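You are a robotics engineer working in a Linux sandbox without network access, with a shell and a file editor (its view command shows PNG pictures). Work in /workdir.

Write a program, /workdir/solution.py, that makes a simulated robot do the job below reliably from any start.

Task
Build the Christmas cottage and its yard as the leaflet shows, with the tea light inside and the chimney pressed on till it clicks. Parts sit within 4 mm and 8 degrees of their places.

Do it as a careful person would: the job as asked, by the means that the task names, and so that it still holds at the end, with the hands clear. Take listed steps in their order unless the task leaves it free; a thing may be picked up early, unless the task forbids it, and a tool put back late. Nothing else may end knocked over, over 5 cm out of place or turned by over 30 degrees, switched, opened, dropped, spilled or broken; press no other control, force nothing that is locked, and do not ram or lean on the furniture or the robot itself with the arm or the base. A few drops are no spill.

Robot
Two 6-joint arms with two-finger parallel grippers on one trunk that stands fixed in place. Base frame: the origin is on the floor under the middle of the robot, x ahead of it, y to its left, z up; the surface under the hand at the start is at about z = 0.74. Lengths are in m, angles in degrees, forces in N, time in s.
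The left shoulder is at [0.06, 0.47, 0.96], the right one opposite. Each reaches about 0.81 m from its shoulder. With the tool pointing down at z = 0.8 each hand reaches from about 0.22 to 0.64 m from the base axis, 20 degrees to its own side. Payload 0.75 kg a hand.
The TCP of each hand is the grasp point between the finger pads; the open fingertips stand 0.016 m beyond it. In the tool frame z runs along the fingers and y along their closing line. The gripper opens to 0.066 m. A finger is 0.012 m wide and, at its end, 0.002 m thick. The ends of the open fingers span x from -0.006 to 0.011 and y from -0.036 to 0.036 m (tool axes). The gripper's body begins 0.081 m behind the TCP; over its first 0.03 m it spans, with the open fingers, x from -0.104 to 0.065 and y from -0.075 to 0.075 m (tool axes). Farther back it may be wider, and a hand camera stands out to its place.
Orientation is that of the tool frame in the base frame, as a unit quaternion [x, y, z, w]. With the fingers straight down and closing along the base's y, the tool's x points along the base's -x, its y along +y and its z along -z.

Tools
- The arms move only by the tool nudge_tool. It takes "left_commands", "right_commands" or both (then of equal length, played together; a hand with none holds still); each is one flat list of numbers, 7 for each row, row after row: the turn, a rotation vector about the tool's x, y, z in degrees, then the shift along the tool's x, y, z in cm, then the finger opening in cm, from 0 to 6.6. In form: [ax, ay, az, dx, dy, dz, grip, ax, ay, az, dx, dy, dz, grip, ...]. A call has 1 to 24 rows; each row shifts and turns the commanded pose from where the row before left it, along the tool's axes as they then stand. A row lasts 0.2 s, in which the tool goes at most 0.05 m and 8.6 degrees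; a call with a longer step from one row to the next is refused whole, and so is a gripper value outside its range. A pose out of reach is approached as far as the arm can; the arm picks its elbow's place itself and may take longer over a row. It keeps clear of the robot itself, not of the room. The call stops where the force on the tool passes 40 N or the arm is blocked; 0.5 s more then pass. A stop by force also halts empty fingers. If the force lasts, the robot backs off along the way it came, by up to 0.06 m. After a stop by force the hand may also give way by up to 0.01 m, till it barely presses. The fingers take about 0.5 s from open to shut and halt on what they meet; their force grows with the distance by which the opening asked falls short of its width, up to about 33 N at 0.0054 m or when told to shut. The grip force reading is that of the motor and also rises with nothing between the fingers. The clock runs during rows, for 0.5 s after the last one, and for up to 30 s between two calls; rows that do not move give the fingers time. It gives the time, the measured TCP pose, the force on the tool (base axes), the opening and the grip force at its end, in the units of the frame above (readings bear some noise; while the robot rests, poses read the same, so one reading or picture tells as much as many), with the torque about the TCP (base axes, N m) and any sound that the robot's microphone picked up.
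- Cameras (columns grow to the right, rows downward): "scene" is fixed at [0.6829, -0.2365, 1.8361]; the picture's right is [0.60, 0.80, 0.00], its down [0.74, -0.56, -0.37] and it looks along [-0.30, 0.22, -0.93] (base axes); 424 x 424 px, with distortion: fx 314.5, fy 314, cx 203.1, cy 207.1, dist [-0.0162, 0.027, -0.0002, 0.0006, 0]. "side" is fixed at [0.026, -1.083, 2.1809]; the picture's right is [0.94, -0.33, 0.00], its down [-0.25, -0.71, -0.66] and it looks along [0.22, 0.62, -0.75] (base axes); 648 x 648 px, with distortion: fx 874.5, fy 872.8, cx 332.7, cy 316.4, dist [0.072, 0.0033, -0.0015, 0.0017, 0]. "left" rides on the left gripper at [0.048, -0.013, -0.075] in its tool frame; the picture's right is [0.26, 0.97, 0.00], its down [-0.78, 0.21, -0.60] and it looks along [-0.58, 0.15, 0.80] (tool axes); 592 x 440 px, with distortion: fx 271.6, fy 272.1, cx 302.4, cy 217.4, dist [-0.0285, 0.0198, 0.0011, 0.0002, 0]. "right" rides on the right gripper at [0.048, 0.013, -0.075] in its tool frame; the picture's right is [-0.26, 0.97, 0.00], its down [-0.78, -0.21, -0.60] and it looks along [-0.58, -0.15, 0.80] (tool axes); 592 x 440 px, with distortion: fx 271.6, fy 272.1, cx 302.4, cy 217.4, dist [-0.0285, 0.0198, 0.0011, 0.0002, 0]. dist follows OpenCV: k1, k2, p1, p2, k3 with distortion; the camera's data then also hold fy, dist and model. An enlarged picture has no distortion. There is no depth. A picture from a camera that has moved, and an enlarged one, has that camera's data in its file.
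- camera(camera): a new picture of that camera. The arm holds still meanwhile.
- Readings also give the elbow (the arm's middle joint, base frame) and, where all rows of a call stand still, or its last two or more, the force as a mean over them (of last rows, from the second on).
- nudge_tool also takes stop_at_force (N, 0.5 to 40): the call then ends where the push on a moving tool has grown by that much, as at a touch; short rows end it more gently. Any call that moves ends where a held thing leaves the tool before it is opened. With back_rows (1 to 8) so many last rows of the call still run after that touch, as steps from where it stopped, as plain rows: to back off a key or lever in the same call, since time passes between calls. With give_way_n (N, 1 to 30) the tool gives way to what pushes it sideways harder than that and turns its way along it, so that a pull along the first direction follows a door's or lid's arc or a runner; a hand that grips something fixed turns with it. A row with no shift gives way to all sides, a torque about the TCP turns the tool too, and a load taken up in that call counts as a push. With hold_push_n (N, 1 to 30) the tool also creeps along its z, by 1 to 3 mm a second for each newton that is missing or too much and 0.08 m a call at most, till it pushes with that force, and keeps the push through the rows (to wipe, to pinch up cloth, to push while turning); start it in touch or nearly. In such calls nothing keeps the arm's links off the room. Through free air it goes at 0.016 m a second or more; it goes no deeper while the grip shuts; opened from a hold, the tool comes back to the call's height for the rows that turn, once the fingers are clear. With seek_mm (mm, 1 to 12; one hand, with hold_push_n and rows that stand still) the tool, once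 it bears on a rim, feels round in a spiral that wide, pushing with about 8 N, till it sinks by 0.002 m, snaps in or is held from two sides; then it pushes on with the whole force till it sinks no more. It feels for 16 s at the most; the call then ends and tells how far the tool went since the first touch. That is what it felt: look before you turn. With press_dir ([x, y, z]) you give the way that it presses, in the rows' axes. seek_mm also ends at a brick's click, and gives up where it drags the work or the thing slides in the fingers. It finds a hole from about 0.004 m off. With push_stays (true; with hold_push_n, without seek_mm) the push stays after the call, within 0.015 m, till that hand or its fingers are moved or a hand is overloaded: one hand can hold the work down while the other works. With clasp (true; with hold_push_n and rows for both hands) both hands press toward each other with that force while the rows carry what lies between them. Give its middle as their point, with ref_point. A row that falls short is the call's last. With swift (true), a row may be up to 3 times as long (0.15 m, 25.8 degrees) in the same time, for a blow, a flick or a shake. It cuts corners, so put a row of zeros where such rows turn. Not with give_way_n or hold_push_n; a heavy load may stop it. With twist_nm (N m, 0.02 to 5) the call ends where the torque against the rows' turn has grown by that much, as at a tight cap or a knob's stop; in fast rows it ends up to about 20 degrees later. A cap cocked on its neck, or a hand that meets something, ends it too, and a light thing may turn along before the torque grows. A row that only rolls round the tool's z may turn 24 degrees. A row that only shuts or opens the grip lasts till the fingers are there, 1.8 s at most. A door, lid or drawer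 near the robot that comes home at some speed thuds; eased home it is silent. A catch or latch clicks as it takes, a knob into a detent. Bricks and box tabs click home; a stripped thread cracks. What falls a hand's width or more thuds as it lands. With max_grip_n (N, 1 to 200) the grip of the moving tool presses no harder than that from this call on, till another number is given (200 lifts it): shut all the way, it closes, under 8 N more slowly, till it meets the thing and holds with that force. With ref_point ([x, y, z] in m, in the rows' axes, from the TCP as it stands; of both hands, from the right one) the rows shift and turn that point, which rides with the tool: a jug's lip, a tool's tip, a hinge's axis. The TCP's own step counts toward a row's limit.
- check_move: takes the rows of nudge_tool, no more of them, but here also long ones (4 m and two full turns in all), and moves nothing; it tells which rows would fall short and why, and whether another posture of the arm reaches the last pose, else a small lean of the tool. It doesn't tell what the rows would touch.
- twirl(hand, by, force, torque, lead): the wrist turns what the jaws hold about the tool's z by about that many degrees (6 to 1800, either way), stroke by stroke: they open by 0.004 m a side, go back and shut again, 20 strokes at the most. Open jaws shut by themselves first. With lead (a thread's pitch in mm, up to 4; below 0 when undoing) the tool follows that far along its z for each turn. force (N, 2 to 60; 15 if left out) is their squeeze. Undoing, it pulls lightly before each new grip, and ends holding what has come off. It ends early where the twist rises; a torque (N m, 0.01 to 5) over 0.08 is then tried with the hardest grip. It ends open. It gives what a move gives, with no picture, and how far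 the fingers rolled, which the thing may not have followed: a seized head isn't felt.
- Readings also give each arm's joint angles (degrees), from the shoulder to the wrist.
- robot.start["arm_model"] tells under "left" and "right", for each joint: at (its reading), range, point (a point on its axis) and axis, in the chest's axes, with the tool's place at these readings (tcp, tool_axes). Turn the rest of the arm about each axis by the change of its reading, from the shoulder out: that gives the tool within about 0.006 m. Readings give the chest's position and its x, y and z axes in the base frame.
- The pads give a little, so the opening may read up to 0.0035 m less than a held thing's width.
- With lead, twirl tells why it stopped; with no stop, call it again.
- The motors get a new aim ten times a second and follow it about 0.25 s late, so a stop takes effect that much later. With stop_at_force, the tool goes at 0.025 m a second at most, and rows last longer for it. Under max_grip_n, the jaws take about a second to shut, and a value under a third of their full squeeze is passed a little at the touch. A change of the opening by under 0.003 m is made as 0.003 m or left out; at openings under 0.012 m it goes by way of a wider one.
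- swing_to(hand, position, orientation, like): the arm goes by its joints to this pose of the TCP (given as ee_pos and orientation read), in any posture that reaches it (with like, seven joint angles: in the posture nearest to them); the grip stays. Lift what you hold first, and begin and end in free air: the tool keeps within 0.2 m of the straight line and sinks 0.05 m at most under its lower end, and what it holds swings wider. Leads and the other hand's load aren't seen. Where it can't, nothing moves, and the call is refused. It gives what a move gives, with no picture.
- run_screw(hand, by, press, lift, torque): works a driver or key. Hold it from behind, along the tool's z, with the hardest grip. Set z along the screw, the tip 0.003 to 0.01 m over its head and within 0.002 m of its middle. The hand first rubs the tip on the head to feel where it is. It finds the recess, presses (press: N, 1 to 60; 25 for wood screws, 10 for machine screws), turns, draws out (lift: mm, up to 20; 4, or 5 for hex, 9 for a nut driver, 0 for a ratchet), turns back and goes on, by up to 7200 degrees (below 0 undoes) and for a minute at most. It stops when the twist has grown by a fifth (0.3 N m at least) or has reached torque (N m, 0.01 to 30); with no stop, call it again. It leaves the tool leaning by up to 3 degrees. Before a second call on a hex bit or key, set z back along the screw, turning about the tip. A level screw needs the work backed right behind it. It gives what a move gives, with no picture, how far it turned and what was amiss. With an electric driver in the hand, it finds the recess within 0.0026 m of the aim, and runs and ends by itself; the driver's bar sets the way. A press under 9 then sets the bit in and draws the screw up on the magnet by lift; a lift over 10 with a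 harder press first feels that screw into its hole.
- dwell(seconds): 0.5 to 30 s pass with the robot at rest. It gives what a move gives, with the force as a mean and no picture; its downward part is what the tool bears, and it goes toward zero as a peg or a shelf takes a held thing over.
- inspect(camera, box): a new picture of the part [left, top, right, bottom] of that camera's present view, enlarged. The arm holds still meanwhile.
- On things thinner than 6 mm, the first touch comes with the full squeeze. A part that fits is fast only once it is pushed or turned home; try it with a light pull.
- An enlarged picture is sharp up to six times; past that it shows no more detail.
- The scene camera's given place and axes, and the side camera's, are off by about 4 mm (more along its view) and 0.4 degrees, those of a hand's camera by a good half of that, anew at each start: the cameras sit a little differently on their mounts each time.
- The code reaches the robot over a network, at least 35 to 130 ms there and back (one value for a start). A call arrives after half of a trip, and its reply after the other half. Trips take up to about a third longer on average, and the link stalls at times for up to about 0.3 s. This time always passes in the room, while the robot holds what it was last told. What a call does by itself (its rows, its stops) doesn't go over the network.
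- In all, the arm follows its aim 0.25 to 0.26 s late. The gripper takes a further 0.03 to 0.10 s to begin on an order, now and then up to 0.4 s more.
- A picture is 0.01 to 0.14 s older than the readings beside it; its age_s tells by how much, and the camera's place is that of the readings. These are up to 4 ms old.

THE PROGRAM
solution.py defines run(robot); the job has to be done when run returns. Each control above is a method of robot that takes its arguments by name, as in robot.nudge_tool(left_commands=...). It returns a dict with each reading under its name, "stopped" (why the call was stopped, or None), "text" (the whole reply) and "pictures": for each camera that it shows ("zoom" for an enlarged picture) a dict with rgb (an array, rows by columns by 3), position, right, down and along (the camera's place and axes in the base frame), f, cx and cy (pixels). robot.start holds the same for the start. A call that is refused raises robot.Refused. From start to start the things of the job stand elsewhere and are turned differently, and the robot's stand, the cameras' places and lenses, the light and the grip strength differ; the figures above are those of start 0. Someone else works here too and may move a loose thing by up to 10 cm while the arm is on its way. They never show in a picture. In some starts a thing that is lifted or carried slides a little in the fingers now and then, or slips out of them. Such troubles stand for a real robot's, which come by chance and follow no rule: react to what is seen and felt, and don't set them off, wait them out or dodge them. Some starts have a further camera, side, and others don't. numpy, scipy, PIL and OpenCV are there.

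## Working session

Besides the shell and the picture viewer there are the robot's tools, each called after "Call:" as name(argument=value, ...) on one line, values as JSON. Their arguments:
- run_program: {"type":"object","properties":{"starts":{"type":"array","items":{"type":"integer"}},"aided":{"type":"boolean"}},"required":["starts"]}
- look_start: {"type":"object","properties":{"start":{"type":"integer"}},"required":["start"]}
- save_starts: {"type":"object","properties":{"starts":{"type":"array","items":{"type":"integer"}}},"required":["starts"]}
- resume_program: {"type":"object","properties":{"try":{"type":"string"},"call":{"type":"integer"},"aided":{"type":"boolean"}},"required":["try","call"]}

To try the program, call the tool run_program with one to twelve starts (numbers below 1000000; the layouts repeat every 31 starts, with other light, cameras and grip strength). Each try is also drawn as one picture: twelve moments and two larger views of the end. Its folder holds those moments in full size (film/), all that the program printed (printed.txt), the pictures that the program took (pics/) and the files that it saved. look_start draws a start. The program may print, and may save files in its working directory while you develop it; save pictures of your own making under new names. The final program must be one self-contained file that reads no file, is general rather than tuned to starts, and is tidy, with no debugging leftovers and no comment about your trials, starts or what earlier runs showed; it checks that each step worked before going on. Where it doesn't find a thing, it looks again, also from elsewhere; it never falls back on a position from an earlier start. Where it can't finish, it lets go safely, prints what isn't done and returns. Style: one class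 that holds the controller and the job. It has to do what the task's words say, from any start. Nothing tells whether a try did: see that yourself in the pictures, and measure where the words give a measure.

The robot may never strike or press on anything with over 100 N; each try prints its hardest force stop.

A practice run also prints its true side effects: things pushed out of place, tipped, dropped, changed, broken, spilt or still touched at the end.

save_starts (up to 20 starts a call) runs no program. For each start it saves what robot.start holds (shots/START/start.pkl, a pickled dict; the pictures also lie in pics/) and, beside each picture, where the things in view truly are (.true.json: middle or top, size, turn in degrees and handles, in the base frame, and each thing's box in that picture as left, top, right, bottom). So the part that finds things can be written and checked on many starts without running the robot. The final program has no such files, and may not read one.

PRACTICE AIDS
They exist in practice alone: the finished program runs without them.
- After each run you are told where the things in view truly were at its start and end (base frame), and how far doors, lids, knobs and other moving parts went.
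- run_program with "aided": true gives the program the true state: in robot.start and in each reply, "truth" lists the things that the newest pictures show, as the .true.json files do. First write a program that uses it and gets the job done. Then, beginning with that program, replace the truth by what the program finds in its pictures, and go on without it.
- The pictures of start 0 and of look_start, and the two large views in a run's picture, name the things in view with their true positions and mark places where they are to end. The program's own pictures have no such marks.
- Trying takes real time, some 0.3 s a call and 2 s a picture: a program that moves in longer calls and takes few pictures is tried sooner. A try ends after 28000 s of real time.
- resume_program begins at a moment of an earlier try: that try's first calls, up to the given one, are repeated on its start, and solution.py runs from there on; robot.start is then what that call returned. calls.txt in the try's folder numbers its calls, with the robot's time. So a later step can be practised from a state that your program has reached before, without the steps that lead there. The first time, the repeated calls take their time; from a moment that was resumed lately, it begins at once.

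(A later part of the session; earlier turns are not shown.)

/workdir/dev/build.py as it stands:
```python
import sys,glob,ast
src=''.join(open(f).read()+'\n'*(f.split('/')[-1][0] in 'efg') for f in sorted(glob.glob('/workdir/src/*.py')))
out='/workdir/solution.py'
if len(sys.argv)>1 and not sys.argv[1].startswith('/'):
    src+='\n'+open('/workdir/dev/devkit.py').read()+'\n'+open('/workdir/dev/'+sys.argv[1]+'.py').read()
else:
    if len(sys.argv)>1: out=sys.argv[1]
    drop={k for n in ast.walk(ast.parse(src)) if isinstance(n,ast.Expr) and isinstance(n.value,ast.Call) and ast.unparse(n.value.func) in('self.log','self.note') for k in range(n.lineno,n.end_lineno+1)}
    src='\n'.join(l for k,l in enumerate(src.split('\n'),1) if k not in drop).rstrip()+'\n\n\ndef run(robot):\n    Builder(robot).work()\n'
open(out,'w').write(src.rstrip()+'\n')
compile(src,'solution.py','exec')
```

```bash
cd /workdir && cat dev/exp18.py; sed -n 1,150p src/b_shapes.py | grep -n "def \|^[A-Z_]* =" | cut -c1-160; sed -n 156,187p src/b_shapes.py; grep -l SCOOP runs/*/log.txt
```

```text
import random
def dropping(b):
    rnd=random.Random(int(b.arms['left'].joints[0]*1e6)); names=[n for n,_,_ in STEPS]
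    todo=set(rnd.sample(names[:4],1)+rnd.sample(names[5:9],2)+rnd.sample(names[16:],1)+rnd.sample([names[4]]+names[9:16],2))
    take=b.take
    def dropper(item,link,*a):
        take(item,link,*a)
        if item.name in todo and item.name==getattr(b,'current',''):
            todo.discard(item.name); arm=item.holder; to=(b.things['base'].pose-arm.tool)[:3,3]*[1,1,0]
            with suppress(Trouble): b.travel(arm,shifted(arm.tool,to*rnd.uniform(.05,.55)+Z*rnd.uniform(.03,.07)))
            b.log('NOT held: DROP'); b.set_grip(arm,arm.opening+.012); b.set_grip(arm,0); b.set_grip(arm,0); b.set_grip(arm,0)
    b.take=dropper
    save=b.save
    def saver(n):
        del b.take,b.save; save(n); b.take,b.save=dropper,saver
    b.save=saver
CAP=2000
def body(b):
    dropping(b); b.survey(); b.save('survey')
    for _ in range(2):
        b.clear_way(); b.save('cleared'); b.persist(b.draw_base)
    b.save('drag')
    for name,parent,spot in [STEPS[i] for i in ORDER]:
        b.current=name; b.log('=====',name,'%.0fs real'%(time.time()-b.t0))
        try:
            b.persist(b.build,name,parent,spot); b.save(name)
        except Trouble as t:
            b.log('GAVE UP',name,t); b.save('fail'+name)
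            for a in b.arms.values():
                if a.load: b.persist(b.lay_aside,a.load)
    if len(ORDER)==18: b.persist(b.review)
    b.finish()
ORDER=list(range(18))
3:COLOURS = {
11:MATERIAL = {name: index for index, name in enumerate(COLOURS)}
12:PALETTE = np.array(list(COLOURS.values()), float)
13:BRISTLY = [MATERIAL[name] for name in ("green", "pink", "red")]
14:ALIKE = [(MATERIAL["snow"], MATERIAL["wax"]), (MATERIAL["board"], MATERIAL["pine"])]  # told apart only by light and shade
15:GROUNDS = [MATERIAL[name] for name in ("table", "board", "snow")]
16:WHITES = [MATERIAL[name] for name in ("snow", "wax")]
17:SHADED = [MATERIAL[name] for name in ("board side", "snow side")]
20:def solid(material, corners, traced=True):
41:def outside(body, points):
46:def patches(solids, count=240):
59:def box(material, xs, ys, zs, traced=True):
63:def lathe(material, profile, x=0.0, y=0.0, sides=24, traced=True):
69:def ball(material, radius, height):
73:def peg(radius, x=0.0, material="pine"):
77:def bore(radius, x, y):
81:def socket(x, y):
85:def slab(material, outline, thickness):
90:def bounds(solids, skin):
98:def shape(*solids):
107:def plate(material, outline, thickness):
113:def window(x, z, width=16.6, height=24.6):
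118:def flange(xs, ys):
124:def tree(colour, radius, height):
129:SOCKETS = [(-53, -2), (53, -2), (53, 72), (-53, 72)]
130:YARD_HOLES = {"green tree": (-103, 62), "pink tree": (-100, -20), "red tree": (103, 55),
132:BOARD_HOLES = {"green tree": (-90, 95), "pink tree": (-5, 95), "red tree": (80, 95),
134:CLIPS = [(-105, -50), (-25, -50), (25, -50), (105, -50), (-109, 10), (-61, 10), (-109, 85), (-61, 85)]
135:OUTLINE = [(sx * x, sy * y) for x, y in ((130, 94), (122, 102)) for sx in (-1, 1) for sy in (-1, 1)]
136:SQUARE = [(x, y) for x in (-135, 135) for y in (-140, 140)]
137:STONE = [(10.3 * np.sin(a), -8 * np.cos(a)) for a in np.arange(7) * 2 * np.pi / 7]
139:FINGER = np.array([(x, y, z) for xs, ys, z in (((-3, 10), (-0.5, 2.5), 17.5), ((-19, 24), (2, 21), -32),
142:FINGERTIP = np.array([(-1.2, 0, 17.2), (8.8, 0, 17.2), (-1.2, 1.4, 17.2), (8.8, 1.4, 17.2),
146:def fingertip(side):
    "palm": shape(box("hand", (-28, 30), (-76, 76), (-135, -81), False),
                  box("hand", (-106, -28), (-25, 25), (-165, -88), False),
                  box("hand", (-35, 35), (-36, 36), (-240, -135), False)),
    "lens": shape(box("hand", (30, 67), (-29, 29), (-102, -68), False)),
    "forearm": shape(box("hand", (-32, 32), (-32, 32), (-330, 30), False)),
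    "backdrop": shape(box("table", (-900, 900), (-900, 900), (200, 220), False)),
    "base": shape(
        *plate("snow", OUTLINE, 20),
        box("floor", (-44, 44), (7, 63), (0, 0.1)),
        lathe("brass", [(23.5, 0), (23.5, 5)], 0, 35),
        *[solid("stone", [(x + u, y + v, z) for u, v in STONE for z in (0, 0.1)])
          for x, y in ((2, -20), (-2, -42), (2, -64), (-2, -86))],
        *[socket(x, y) for x, y in SOCKETS],
        *[bore(3.8, x, y) for x, y in YARD_HOLES.values()],
        *[bore(3.4, x, -86) for x in (-86, -30, 30, 86)]),
    "rack": shape(*plate("board", SQUARE, 18), *[socket(x, -110) for x in (-100, -34, 32, 98)],
                  *[box("board", (x - 5, x + 5), (y + 2.4 * side, y + 8.4 * side), (0, 15), False)
                    for x, y in CLIPS for side in (-1, 1)]),
    "board": shape(*plate("board", SQUARE, 18),
                   *[bore(3.8, x, y) for x, y in BOARD_HOLES.values()],
                   *[bore(3.4, x, y) for x in (47, 103) for y in (-50, -105)]),
    "post": shape(box("walnut", (-9, 4), (-9, 4), (0, 70)), flange((4, 9), (-9, -2.4)), flange((-9, -2.4), (4, 9)),
                  flange((2.4, 9), (2.4, 9)), box("pine", (-4.9, 4.9), (-4.9, 4.9), (-15, 0))),
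    "gable": shape(slab("snow", [(-32.2, 0), (32.2, 0), (32.2, 83), (0, 108.2), (-32.2, 83)], 4),
                   *window(0, 37), *window(0, 77.7, 13.6, 13.6)),
    "window wall": shape(box("snow", (-48, 48), (-2, 2), (0, 70)),
                         *[body for x in (-28, 0, 28) for body in window(x, 37)]),
    "door wall": shape(box("snow", (-48, 48), (-2, 2), (0, 70)), box("door", (-11, 11), (-2.5, 2.5), (1.5, 47.5)),
                       *[body for x in (-29, 29) for body in window(x, 37)]),
    "roof": shape(*[solid("slate", [(x, side * y, z) for x in (-70, 70) for y, z in ((58.4, 0), (60.6, 3.5), (0, 50.7), (0, 45.5))])
                    for side in (-1, 1)],
                  box("walnut", (-70, 70), (-7, 7), (45.5, 60.5)), lathe("pine", [(3.5, 60.5), (3.5, 71.5), (2.5, 72.5)], sides=16)),
runs/029_start43/log.txt
runs/029_start44/log.txt
runs/029_start46/log.txt
runs/029_start7/log.txt
```

```bash
cd /workdir && python dev/build.py exp18
```

```text
(no output)
```

Call:
run_program(starts=[0,2,4,6,9,11,13,22], aided=true)

```text
start 0: the program ran to its end; ended at 3148 s after 2000 calls; force stops 0; side effects: cottage fence0 is still touched; picture: runs/042_start0/film.png
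truly, at the start (base frame, m): snowy yard base middle [0.517, 0.042, 0.752], turned 83.0 degrees; grooved corner post middle [0.345, 0.439, 0.785], turned -78.0 degrees; grooved corner post middle [0.359, 0.375, 0.785], turned -78.0 degrees; grooved corner post middle [0.372, 0.31, 0.785], turned -78.0 degrees; grooved corner post middle [0.386, 0.246, 0.785], turned -78.0 degrees; door wall middle [0.411, 0.417, 0.793], turned -78.0 degrees; window wall middle [0.438, 0.29, 0.793], turned -78.0 degrees; gable wall middle [0.466, 0.449, 0.812], turned -78.0 degrees; gable wall middle [0.539, 0.465, 0.812], turned -78.0 degrees; battery tea light middle [0.337, -0.191, 0.776], turned 23.0 degrees; cottage roof middle [0.572, 0.305, 0.794], turned 96.0 degrees; picket fence middle [0.353, -0.359, 0.77], turned -94.0 degrees; picket fence middle [0.408, -0.362, 0.77], turned -94.0 degrees; green brush tree middle [0.564, -0.208, 0.804], turned -94.0 degrees; pink brush tree middle [0.621, -0.221, 0.78], turned 84.0 degrees; red brush tree middle [0.328, -0.433, 0.788], turned 95.0 degrees
truly, at the end (base frame, m): snowy yard base middle [0.373, 0.04, 0.752], turned 82.0 degrees; grooved corner post middle [0.295, -0.003, 0.787], turned -8.0 degrees; grooved corner post middle [0.309, 0.102, 0.787], turned -98.0 degrees; grooved corner post middle [0.382, 0.093, 0.787], turned -98.0 degrees; grooved corner post middle [0.368, -0.013, 0.787], turned 82.0 degrees; door wall middle [0.375, 0.04, 0.795], turned 82.0 degrees; window wall middle [0.327, 0.288, 0.754], turned 101.0 degrees; gable wall middle [0.502, -0.356, 0.79], turned -114.0 degrees; gable wall middle [0.434, 0.138, 0.762], turned 54.0 degrees; battery tea light middle [0.339, 0.045, 0.778], turned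 -24.0 degrees; cottage roof middle [0.7, -0.455, 0.776], turned 1.0 degrees; picket fence middle [0.466, 0.087, 0.804], turned 82.0 degrees; picket fence middle [0.451, -0.028, 0.772], turned -97.0 degrees; green brush tree middle [0.298, -0.054, 0.806], turned 46.0 degrees; pink brush tree middle [0.38, -0.062, 0.788], turned -163.0 degrees; red brush tree middle [0.333, 0.149, 0.796], turned 57.0 degrees
EXC

start 2: the program ran to its end; ended at 1074 s after 633 calls; force stops 0; side effects: cottage left is still touched; picture: runs/042_start2/film.png
truly, at the start (base frame, m): snowy yard base middle [0.502, 0.036, 0.752], turned -98.0 degrees; grooved corner post middle [0.371, 0.456, 0.785], turned -92.0 degrees; grooved corner post middle [0.369, 0.39, 0.785], turned -92.0 degrees; grooved corner post middle [0.366, 0.324, 0.785], turned -92.0 degrees; grooved corner post middle [0.363, 0.258, 0.785], turned -92.0 degrees; door wall middle [0.43, 0.419, 0.793], turned -92.0 degrees; window wall middle [0.424, 0.289, 0.793], turned -92.0 degrees; gable wall middle [0.491, 0.436, 0.812], turned -92.0 degrees; gable wall middle [0.566, 0.433, 0.812], turned -92.0 degrees; battery tea light middle [0.387, -0.227, 0.776], turned -94.0 degrees; cottage roof middle [0.572, 0.292, 0.794], turned -13.0 degrees; picket fence middle [0.332, -0.347, 0.77], turned -93.0 degrees; picket fence middle [0.387, -0.351, 0.77], turned -93.0 degrees; green brush tree middle [0.541, -0.194, 0.804], turned -93.0 degrees; pink brush tree middle [0.383, -0.439, 0.78], turned -83.0 degrees; red brush tree middle [0.593, -0.293, 0.788], turned 102.0 degrees
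truly, at the end (base frame, m): snowy yard base middle [0.368, 0.037, 0.752], turned -99.0 degrees; grooved corner post middle [0.447, 0.077, 0.787], turned 171.0 degrees; grooved corner post middle [0.43, -0.027, 0.787], turned 81.0 degrees; grooved corner post middle [0.357, -0.015, 0.787], turned -9.0 degrees; grooved corner post middle [0.374, 0.089, 0.787], turned -99.0 degrees; door wall middle [0.406, 0.431, 0.793], turned -92.0 degrees; window wall middle [0.425, 0.259, 0.771], turned -62.0 degrees; gable wall middle [0.394, -0.022, 0.814], turned 171.0 degrees; gable wall middle [0.575, 0.53, 0.753], turned 11.0 degrees; battery tea light middle [0.403, 0.03, 0.778], turned -58.0 degrees; cottage roof middle [0.548, 0.305, 0.794], turned -13.0 degrees; picket fence middle [0.332, -0.347, 0.77], turned -93.0 degrees; picket fence middle [0.387, -0.351, 0.77], turned -93.0 degrees; green brush tree middle [0.541, -0.194, 0.804], turned -93.0 degrees; pink brush tree middle [0.383, -0.439, 0.78], turned -83.0 degrees; red brush tree middle [0.593, -0.293, 0.788], turned 102.0 degrees
EXC

start 4: the program ran to its end; ended at 449 s after 241 calls; force stops 1, the hardest at 46 N; side effects: none; picture: runs/042_start4/film.png
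truly, at the start (base frame, m): snowy yard base middle [0.48, 0.028, 0.752], turned -11.0 degrees; grooved corner post middle [0.354, 0.412, 0.785], turned -85.0 degrees; grooved corner post middle [0.359, 0.346, 0.785], turned -85.0 degrees; grooved corner post middle [0.365, 0.281, 0.785], turned -85.0 degrees; grooved corner post middle [0.37, 0.215, 0.785], turned -85.0 degrees; door wall middle [0.416, 0.382, 0.793], turned -85.0 degrees; window wall middle [0.427, 0.253, 0.793], turned -85.0 degrees; gable wall middle [0.474, 0.407, 0.812], turned -85.0 degrees; gable wall middle [0.549, 0.413, 0.812], turned -85.0 degrees; battery tea light middle [0.303, -0.303, 0.765], turned -4.0 degrees; cottage roof middle [0.559, 0.276, 0.794], turned -15.0 degrees; picket fence middle [0.36, -0.38, 0.77], turned -89.0 degrees; picket fence middle [0.415, -0.379, 0.77], turned -89.0 degrees; green brush tree middle [0.614, -0.267, 0.798], turned 10.0 degrees; pink brush tree middle [0.558, -0.296, 0.786], turned -89.0 degrees; red brush tree middle [0.584, -0.552, 0.754], turned -55.0 degrees
truly, at the end (base frame, m): snowy yard base middle [0.373, 0.04, 0.752], turned -7.0 degrees; grooved corner post middle [0.373, 0.29, 0.767], turned 19.0 degrees; grooved corner post middle [0.434, 0.105, 0.787], turned 173.0 degrees; grooved corner post middle [0.425, 0.031, 0.788], turned 83.0 degrees; grooved corner post middle [0.32, 0.044, 0.787], turned -7.0 degrees; door wall middle [0.39, 0.386, 0.793], turned -82.0 degrees; window wall middle [0.409, 0.257, 0.793], turned -81.0 degrees; gable wall middle [0.444, 0.414, 0.812], turned -82.0 degrees; gable wall middle [0.521, 0.425, 0.812], turned -82.0 degrees; battery tea light middle [0.303, -0.303, 0.765], turned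 -4.0 degrees; cottage roof middle [0.54, 0.289, 0.794], turned -11.0 degrees; picket fence middle [0.36, -0.38, 0.77], turned -89.0 degrees; picket fence middle [0.415, -0.379, 0.77], turned -89.0 degrees; green brush tree middle [0.614, -0.267, 0.798], turned 10.0 degrees; pink brush tree middle [0.558, -0.296, 0.786], turned -89.0 degrees; red brush tree middle [0.584, -0.552, 0.754], turned -55.0 degrees
EXC

start 6: the program ran to its end; ended at 2960 s after 1836 calls; force stops 1, the hardest at 40 N; side effects: none; picture: runs/042_start6/film.png
truly, at the start (base frame, m): snowy yard base middle [0.508, -0.007, 0.752], turned 13.0 degrees; grooved corner post middle [0.395, 0.451, 0.785], turned -108.0 degrees; grooved corner post middle [0.374, 0.388, 0.785], turned -108.0 degrees; grooved corner post middle [0.354, 0.325, 0.785], turned -108.0 degrees; grooved corner post middle [0.333, 0.263, 0.785], turned -108.0 degrees; door wall middle [0.441, 0.399, 0.793], turned -108.0 degrees; window wall middle [0.4, 0.275, 0.793], turned -108.0 degrees; gable wall middle [0.504, 0.399, 0.812], turned -108.0 degrees; gable wall middle [0.575, 0.376, 0.812], turned -108.0 degrees; battery tea light middle [0.508, -0.377, 0.776], turned -93.0 degrees; cottage roof middle [0.5, 0.217, 0.794], turned -4.0 degrees; picket fence middle [0.401, -0.386, 0.77], turned -84.0 degrees; picket fence middle [0.456, -0.38, 0.77], turned -84.0 degrees; green brush tree middle [0.584, -0.201, 0.804], turned -84.0 degrees; pink brush tree middle [0.592, -0.286, 0.786], turned -84.0 degrees; red brush tree middle [0.608, -0.439, 0.788], turned 41.0 degrees
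truly, at the end (base frame, m): snowy yard base middle [0.379, 0.013, 0.752], turned 18.0 degrees; grooved corner post middle [0.307, 0.064, 0.788], turned -72.0 degrees; grooved corner post middle [0.407, 0.097, 0.788], turned -162.0 degrees; grooved corner post middle [0.43, 0.028, 0.788], turned -162.0 degrees; grooved corner post middle [0.329, -0.005, 0.788], turned 18.0 degrees; door wall middle [0.38, 0.012, 0.795], turned 19.0 degrees; window wall middle [0.357, 0.08, 0.795], turned 18.0 degrees; gable wall middle [0.535, -0.357, 0.79], turned 74.0 degrees; gable wall middle [0.541, 0.535, 0.742], turned 162.0 degrees; battery tea light middle [0.367, 0.046, 0.778], turned -55.0 degrees; cottage roof middle [0.373, 0.053, 0.855], turned 18.0 degrees; picket fence middle [0.461, -0.051, 0.772], turned 18.0 degrees; picket fence middle [0.351, -0.087, 0.772], turned 18.0 degrees; green brush tree middle [0.262, 0.039, 0.806], turned -139.0 degrees; pink brush tree middle [0.291, -0.038, 0.788], turned -163.0 degrees; red brush tree middle [0.46, 0.097, 0.797], turned 16.0 degrees

start 9: the program ran to its end; ended at 2557 s after 1531 calls; force stops 19, the hardest at 85 N; side effects: none; picture: runs/042_start9/film.png
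truly, at the start (base frame, m): snowy yard base middle [0.455, 0.028, 0.752], turned -171.0 degrees; grooved corner post middle [0.349, 0.465, 0.785], turned -94.0 degrees; grooved corner post middle [0.344, 0.399, 0.785], turned -94.0 degrees; grooved corner post middle [0.339, 0.333, 0.785], turned -94.0 degrees; grooved corner post middle [0.334, 0.267, 0.785], turned -94.0 degrees; door wall middle [0.406, 0.425, 0.793], turned -94.0 degrees; window wall middle [0.396, 0.296, 0.793], turned -94.0 degrees; gable wall middle [0.467, 0.441, 0.812], turned -94.0 degrees; gable wall middle [0.542, 0.435, 0.812], turned -94.0 degrees; battery tea light middle [0.518, -0.131, 0.765], turned 6.0 degrees; cottage roof middle [0.535, 0.291, 0.794], turned 33.0 degrees; picket fence middle [0.369, -0.359, 0.77], turned -90.0 degrees; picket fence middle [0.424, -0.359, 0.77], turned -90.0 degrees; green brush tree middle [0.604, -0.514, 0.754], turned -177.0 degrees; pink brush tree middle [0.57, -0.281, 0.786], turned -90.0 degrees; red brush tree middle [0.569, -0.366, 0.794], turned -90.0 degrees
truly, at the end (base frame, m): snowy yard base middle [0.368, 0.042, 0.752], turned -173.0 degrees; grooved corner post middle [0.429, -0.023, 0.787], turned 97.0 degrees; grooved corner post middle [0.324, -0.036, 0.788], turned 7.0 degrees; grooved corner post middle [0.315, 0.038, 0.787], turned -84.0 degrees; grooved corner post middle [0.42, 0.051, 0.787], turned -173.0 degrees; door wall middle [0.272, 0.282, 0.762], turned -18.0 degrees; window wall middle [0.376, -0.029, 0.795], turned -173.0 degrees; gable wall middle [0.319, 0.0, 0.814], turned 96.0 degrees; gable wall middle [0.425, 0.013, 0.814], turned 97.0 degrees; battery tea light middle [0.372, 0.007, 0.778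], turned -62.0 degrees; cottage roof middle [0.374, 0.007, 0.859], turned -173.0 degrees; picket fence middle [0.3, 0.121, 0.772], turned -173.0 degrees; picket fence middle [0.415, 0.135, 0.772], turned -173.0 degrees; green brush tree middle [0.477, -0.007, 0.806], turned -145.0 degrees; pink brush tree middle [0.465, 0.074, 0.788], turned 72.0 degrees; red brush tree middle [0.272, -0.025, 0.796], turned 169.0 degrees

start 11: the program ran to its end; ended at 2678 s after 1670 calls; force stops 1, the hardest at 40 N; side effects: cottage gable0 on the floor; picture: runs/042_start11/film.png
truly, at the start (base frame, m): snowy yard base middle [0.485, 0.11, 0.752], turned 83.0 degrees; grooved corner post middle [0.415, 0.522, 0.785], turned -88.0 degrees; grooved corner post middle [0.417, 0.456, 0.785], turned -88.0 degrees; grooved corner post middle [0.419, 0.39, 0.785], turned -88.0 degrees; grooved corner post middle [0.421, 0.324, 0.785], turned -88.0 degrees; door wall middle [0.476, 0.488, 0.793], turned -88.0 degrees; window wall middle [0.48, 0.358, 0.793], turned -88.0 degrees; gable wall middle [0.536, 0.51, 0.812], turned -88.0 degrees; gable wall middle [0.611, 0.512, 0.812], turned -88.0 degrees; battery tea light middle [0.596, -0.133, 0.776], turned -166.0 degrees; cottage roof middle [0.578, 0.353, 0.794], turned 71.0 degrees; picket fence middle [0.405, -0.259, 0.77], turned -94.0 degrees; picket fence middle [0.46, -0.262, 0.77], turned -94.0 degrees; green brush tree middle [0.668, -0.193, 0.798], turned -16.0 degrees; pink brush tree middle [0.541, -0.419, 0.753], turned -13.0 degrees; red brush tree middle [0.604, -0.277, 0.794], turned -94.0 degrees
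truly, at the end (base frame, m): snowy yard base middle [0.391, 0.1, 0.752], turned 85.0 degrees; grooved corner post middle [0.315, 0.054, 0.787], turned -5.0 degrees; grooved corner post middle [0.325, 0.16, 0.788], turned -95.0 degrees; grooved corner post middle [0.397, 0.153, 0.788], turned 175.0 degrees; grooved corner post middle [0.389, 0.048, 0.787], turned 85.0 degrees; door wall middle [0.393, 0.1, 0.795], turned 86.0 degrees; window wall middle [0.32, 0.107, 0.795], turned -96.0 degrees; gable wall middle [0.265, -0.054, 0.002], turned 110.0 degrees; gable wall middle [0.352, 0.051, 0.814], turned 175.0 degrees; battery tea light middle [0.357, 0.103, 0.778], turned -153.0 degrees; cottage roof middle [0.357, 0.104, 0.857], turned 85.0 degrees; picket fence middle [0.483, 0.15, 0.772], turned -95.0 degrees; picket fence middle [0.471, 0.035, 0.772], turned 84.0 degrees; green brush tree middle [0.32, 0.004, 0.806], turned 7.0 degrees; pink brush tree middle [0.402, -0.001, 0.788], turned 66.0 degrees; red brush tree middle [0.346, 0.208, 0.797], turned -80.0 degrees

start 13: the program ran to its end; ended at 2638 s after 1584 calls; force stops 0; side effects: none; picture: runs/042_start13/film.png
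truly, at the start (base frame, m): snowy yard base middle [0.468, 0.043, 0.752], turned -79.0 degrees; grooved corner post middle [0.37, 0.456, 0.785], turned -91.0 degrees; grooved corner post middle [0.368, 0.39, 0.785], turned -91.0 degrees; grooved corner post middle [0.367, 0.324, 0.785], turned -91.0 degrees; grooved corner post middle [0.365, 0.258, 0.785], turned -91.0 degrees; door wall middle [0.429, 0.42, 0.793], turned -91.0 degrees; window wall middle [0.426, 0.29, 0.793], turned -91.0 degrees; gable wall middle [0.489, 0.438, 0.812], turned -91.0 degrees; gable wall middle [0.564, 0.436, 0.812], turned -91.0 degrees; battery tea light middle [0.543, -0.254, 0.776], turned -171.0 degrees; cottage roof middle [0.557, 0.296, 0.794], turned 2.0 degrees; picket fence middle [0.359, -0.354, 0.77], turned -91.0 degrees; picket fence middle [0.414, -0.355, 0.77], turned -91.0 degrees; green brush tree middle [0.562, -0.194, 0.804], turned -91.0 degrees; pink brush tree middle [0.621, -0.263, 0.78], turned -171.0 degrees; red brush tree middle [0.459, -0.429, 0.788], turned -14.0 degrees
truly, at the end (base frame, m): snowy yard base middle [0.371, 0.042, 0.752], turned -77.0 degrees; grooved corner post middle [0.43, 0.11, 0.787], turned -167.0 degrees; grooved corner post middle [0.452, 0.006, 0.788], turned 103.0 degrees; grooved corner post middle [0.382, -0.01, 0.788], turned -77.0 degrees; grooved corner post middle [0.358, 0.093, 0.787], turned -78.0 degrees; door wall middle [0.444, -0.496, 0.788], turned 167.0 degrees; window wall middle [0.441, 0.058, 0.795], turned -78.0 degrees; gable wall middle [0.489, 0.177, 0.752], turned -179.0 degrees; gable wall middle [0.394, 0.101, 0.814], turned 12.0 degrees; battery tea light middle [0.406, 0.049, 0.778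], turned 17.0 degrees; cottage roof middle [0.405, 0.05, 0.857], turned -77.0 degrees; picket fence middle [0.377, -0.079, 0.783], turned 66.0 degrees; picket fence middle [0.275, 0.08, 0.772], turned 103.0 degrees; green brush tree middle [0.409, 0.156, 0.806], turned -82.0 degrees; pink brush tree middle [0.33, 0.135, 0.788], turned 122.0 degrees; red brush tree middle [0.448, -0.046, 0.796], turned -117.0 degrees

start 22: the program ran to its end; ended at 756 s after 425 calls; force stops 1, the hardest at 42 N; side effects: none; picture: runs/042_start22/film.png
truly, at the start (base frame, m): snowy yard base middle [0.5, 0.016, 0.752], turned -89.0 degrees; grooved corner post middle [0.386, 0.451, 0.785], turned -90.0 degrees; grooved corner post middle [0.386, 0.385, 0.785], turned -90.0 degrees; grooved corner post middle [0.387, 0.319, 0.785], turned -90.0 degrees; grooved corner post middle [0.387, 0.253, 0.785], turned -90.0 degrees; door wall middle [0.446, 0.416, 0.793], turned -90.0 degrees; window wall middle [0.447, 0.286, 0.793], turned -90.0 degrees; gable wall middle [0.506, 0.437, 0.812], turned -90.0 degrees; gable wall middle [0.581, 0.437, 0.812], turned -90.0 degrees; battery tea light middle [0.589, -0.327, 0.776], turned 3.0 degrees; cottage roof middle [0.592, 0.275, 0.794], turned -162.0 degrees; picket fence middle [0.445, -0.362, 0.77], turned -92.0 degrees; picket fence middle [0.5, -0.364, 0.77], turned -92.0 degrees; green brush tree middle [0.65, -0.203, 0.804], turned -92.0 degrees; pink brush tree middle [0.331, -0.318, 0.753], turned -90.0 degrees; red brush tree middle [0.643, -0.522, 0.754], turned -135.0 degrees
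truly, at the end (base frame, m): snowy yard base middle [0.403, 0.039, 0.752], turned -89.0 degrees; grooved corner post middle [0.474, 0.093, 0.787], turned -179.0 degrees; grooved corner post middle [0.476, -0.013, 0.787], turned 91.0 degrees; grooved corner post middle [0.402, -0.014, 0.788], turned 1.0 degrees; grooved corner post middle [0.4, 0.092, 0.787], turned -89.0 degrees; door wall middle [0.409, 0.429, 0.793], turned -89.0 degrees; window wall middle [0.412, 0.299, 0.793], turned -89.0 degrees; gable wall middle [0.529, 0.396, 0.768], turned -112.0 degrees; gable wall middle [0.543, 0.46, 0.812], turned -88.0 degrees; battery tea light middle [0.437, 0.039, 0.778], turned -18.0 degrees; cottage roof middle [0.559, 0.291, 0.794], turned -161.0 degrees; picket fence middle [0.445, -0.362, 0.77], turned -92.0 degrees; picket fence middle [0.5, -0.364, 0.77], turned -92.0 degrees; green brush tree middle [0.65, -0.203, 0.804], turned -92.0 degrees; pink brush tree middle [0.331, -0.318, 0.753], turned -90.0 degrees; red brush tree middle [0.643, -0.522, 0.754], turned -135.0 degrees
EXC
```

```bash
cd /workdir
python dev/build.py; for s in 2 4 22; do echo "-- $s"; tail -9 runs/042_start$s/log.txt | grep -v "\^\^" | cut -c1-200; done; for s in 0 2 4 6 9 11 13 22; do echo "== $s: $(awk '/=====/{n=$4" "$5} /DROP/{printf "%s; ",n} /GAVE UP/{printf "[FAIL %s %s] ",$5,$6}' runs/042_start$s/log.txt)"; done
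```

```text
-- 2
  File "solution.py", line 2485, in call
    r=f(**k); s.t=r.get('time_s',s.t); s.last=r; return r
Refused: row 1 steps farther than a row can; nothing moved
-- 4
  File "solution.py", line 2485, in call
    r=f(**k); s.t=r.get('time_s',s.t); s.last=r; return r
Refused: row 1 steps farther than a row can; nothing moved
-- 22
  File "solution.py", line 2485, in call
    r=f(**k); s.t=r.get('time_s',s.t); s.last=r; return r
Refused: row 1 steps farther than a row can; nothing moved
== 0: post 2; [FAIL gable 1] gable 2; [FAIL gable 2] window wall; [FAIL window wall] snowman 2237s; [FAIL snowman the] lamp 3046s; fence 2; 
== 2: post 3; tea light; gable 2; [FAIL gable 2] window wall; 
== 4: post 4; 
== 6: post 2; [FAIL gable 1] gable 2; [FAIL gable 2] door wall; pink tree; lamp 2309s; [FAIL lamp the] fence 1; [FAIL ['gable 1',] 
== 9: post 3; tea light; gable 2; door wall; [FAIL door wall] pink tree; fence 2; [FAIL ['door wall',] 
== 11: post 3; tea light; gable 1; [FAIL gable 1] gable 2; green tree; fence 2; [FAIL ['gable 1']] 
== 13: post 2; tea light; gable 1; [FAIL gable 1] window wall; [FAIL door wall] lamp 2741s; fence 2; [FAIL fence 2] [FAIL ['gable 1',] 
== 22: post 4; gable 1; 
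```

```bash
cd /workdir && for s in 2 4 22; do echo "-- $s"; grep -B5 "^Traceback" runs/042_start$s/log.txt | cut -c1-170; grep -A40 "^Traceback" runs/042_start$s/log.txt | grep -o "in [a-z_]*$" | tr '\n' ' '; echo; done
```

```text
-- 2
[624 1062s]   see#172 l sur 1.0 base:14/14(0.2) rack:96/107(0.7) wind:19/20(0.5) 
[628 1067s] TOW left 7.87 [ 0.42 -0.45 -0.79] [-108.58   38.29    0.08] [-3.51  0.41 -3.61  0.47  0.68 -0.82]
[629 1069s] stroke [-38.5   13.52   0.  ] [-17.98  11.61  -1.74  -1.1   -4.35   0.1 ]
[630 1070s]   reply ['left hand out of reach, approached as far as the arm can: row 3 (row 3: joint 6 at its end (1 is at the shoulder); short by 0.005 m and 2.0 degrees)
[631 1073s] stroke [-38.5   13.52   0.  ] [-25.08  18.51  -3.88 -52.13  52.31  94.87]
Traceback (most recent call last):
in run in body in persist in build in build in bring in draw_rack in slide in move in follow in send in send in call in call in _answer 
-- 4
[236 441s] TOW left 11.59 [ 0.35 -0.51 -0.79] [-112.43   24.8     0.05] [-2.49  0.05 -4.18  0.61  0.16 -0.65]
[237 442s]   reply ['stopped in row 4 (left hand): the force on the tool passed its limit at 46 N (the readings are from after the stop); the commanded pose is now the me
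[237 442s] stroke [-39.86   8.74   0.  ] [ 0.89  0.35 -0.65 -1.1  -2.06 -0.3 ]
[238 444s]   reply ['left hand out of reach, approached as far as the arm can: row 5 (row 5: joint 6 at its end (1 is at the shoulder); short by 0.012 m and 0.0 degrees)'
[239 448s] stroke [-39.86   8.74   0.  ] [-29.76  -3.8   10.6  -44.75  67.   105.  ]
Traceback (most recent call last):
in run in body in persist in build in build in bring in draw_rack in slide in move in follow in send in send in call in call in _answer 
-- 22
[420 747s] TOW left 9.02 [ 0.59  0.16 -0.79] [-110.13   33.57    0.07] [-2.7   2.33 -4.01 -0.1   0.71  0.94]
[421 749s]   reply ['stopped in row 4 (left hand): the force on the tool passed its limit at 42 N (the readings are from after the stop); the commanded pose is now the me
[421 749s] stroke [-39.05  11.85   0.  ] [ 1.42 -0.44 -0.87 -0.11 -2.84 -0.03]
[422 751s]   reply ['left hand out of reach, approached as far as the arm can: row 7 (row 7: joint 6 at its end (1 is at the shoulder); short by 0.008 m and 0.0 degrees)'
[423 755s] stroke [-39.05  11.85   0.  ] [ -37.78   12.69    4.81   91.82   26.4  -123.49]
Traceback (most recent call last):
in run in body in persist in build in build in bring in draw_rack in slide in move in follow in send in send in call in call in _answer 
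```

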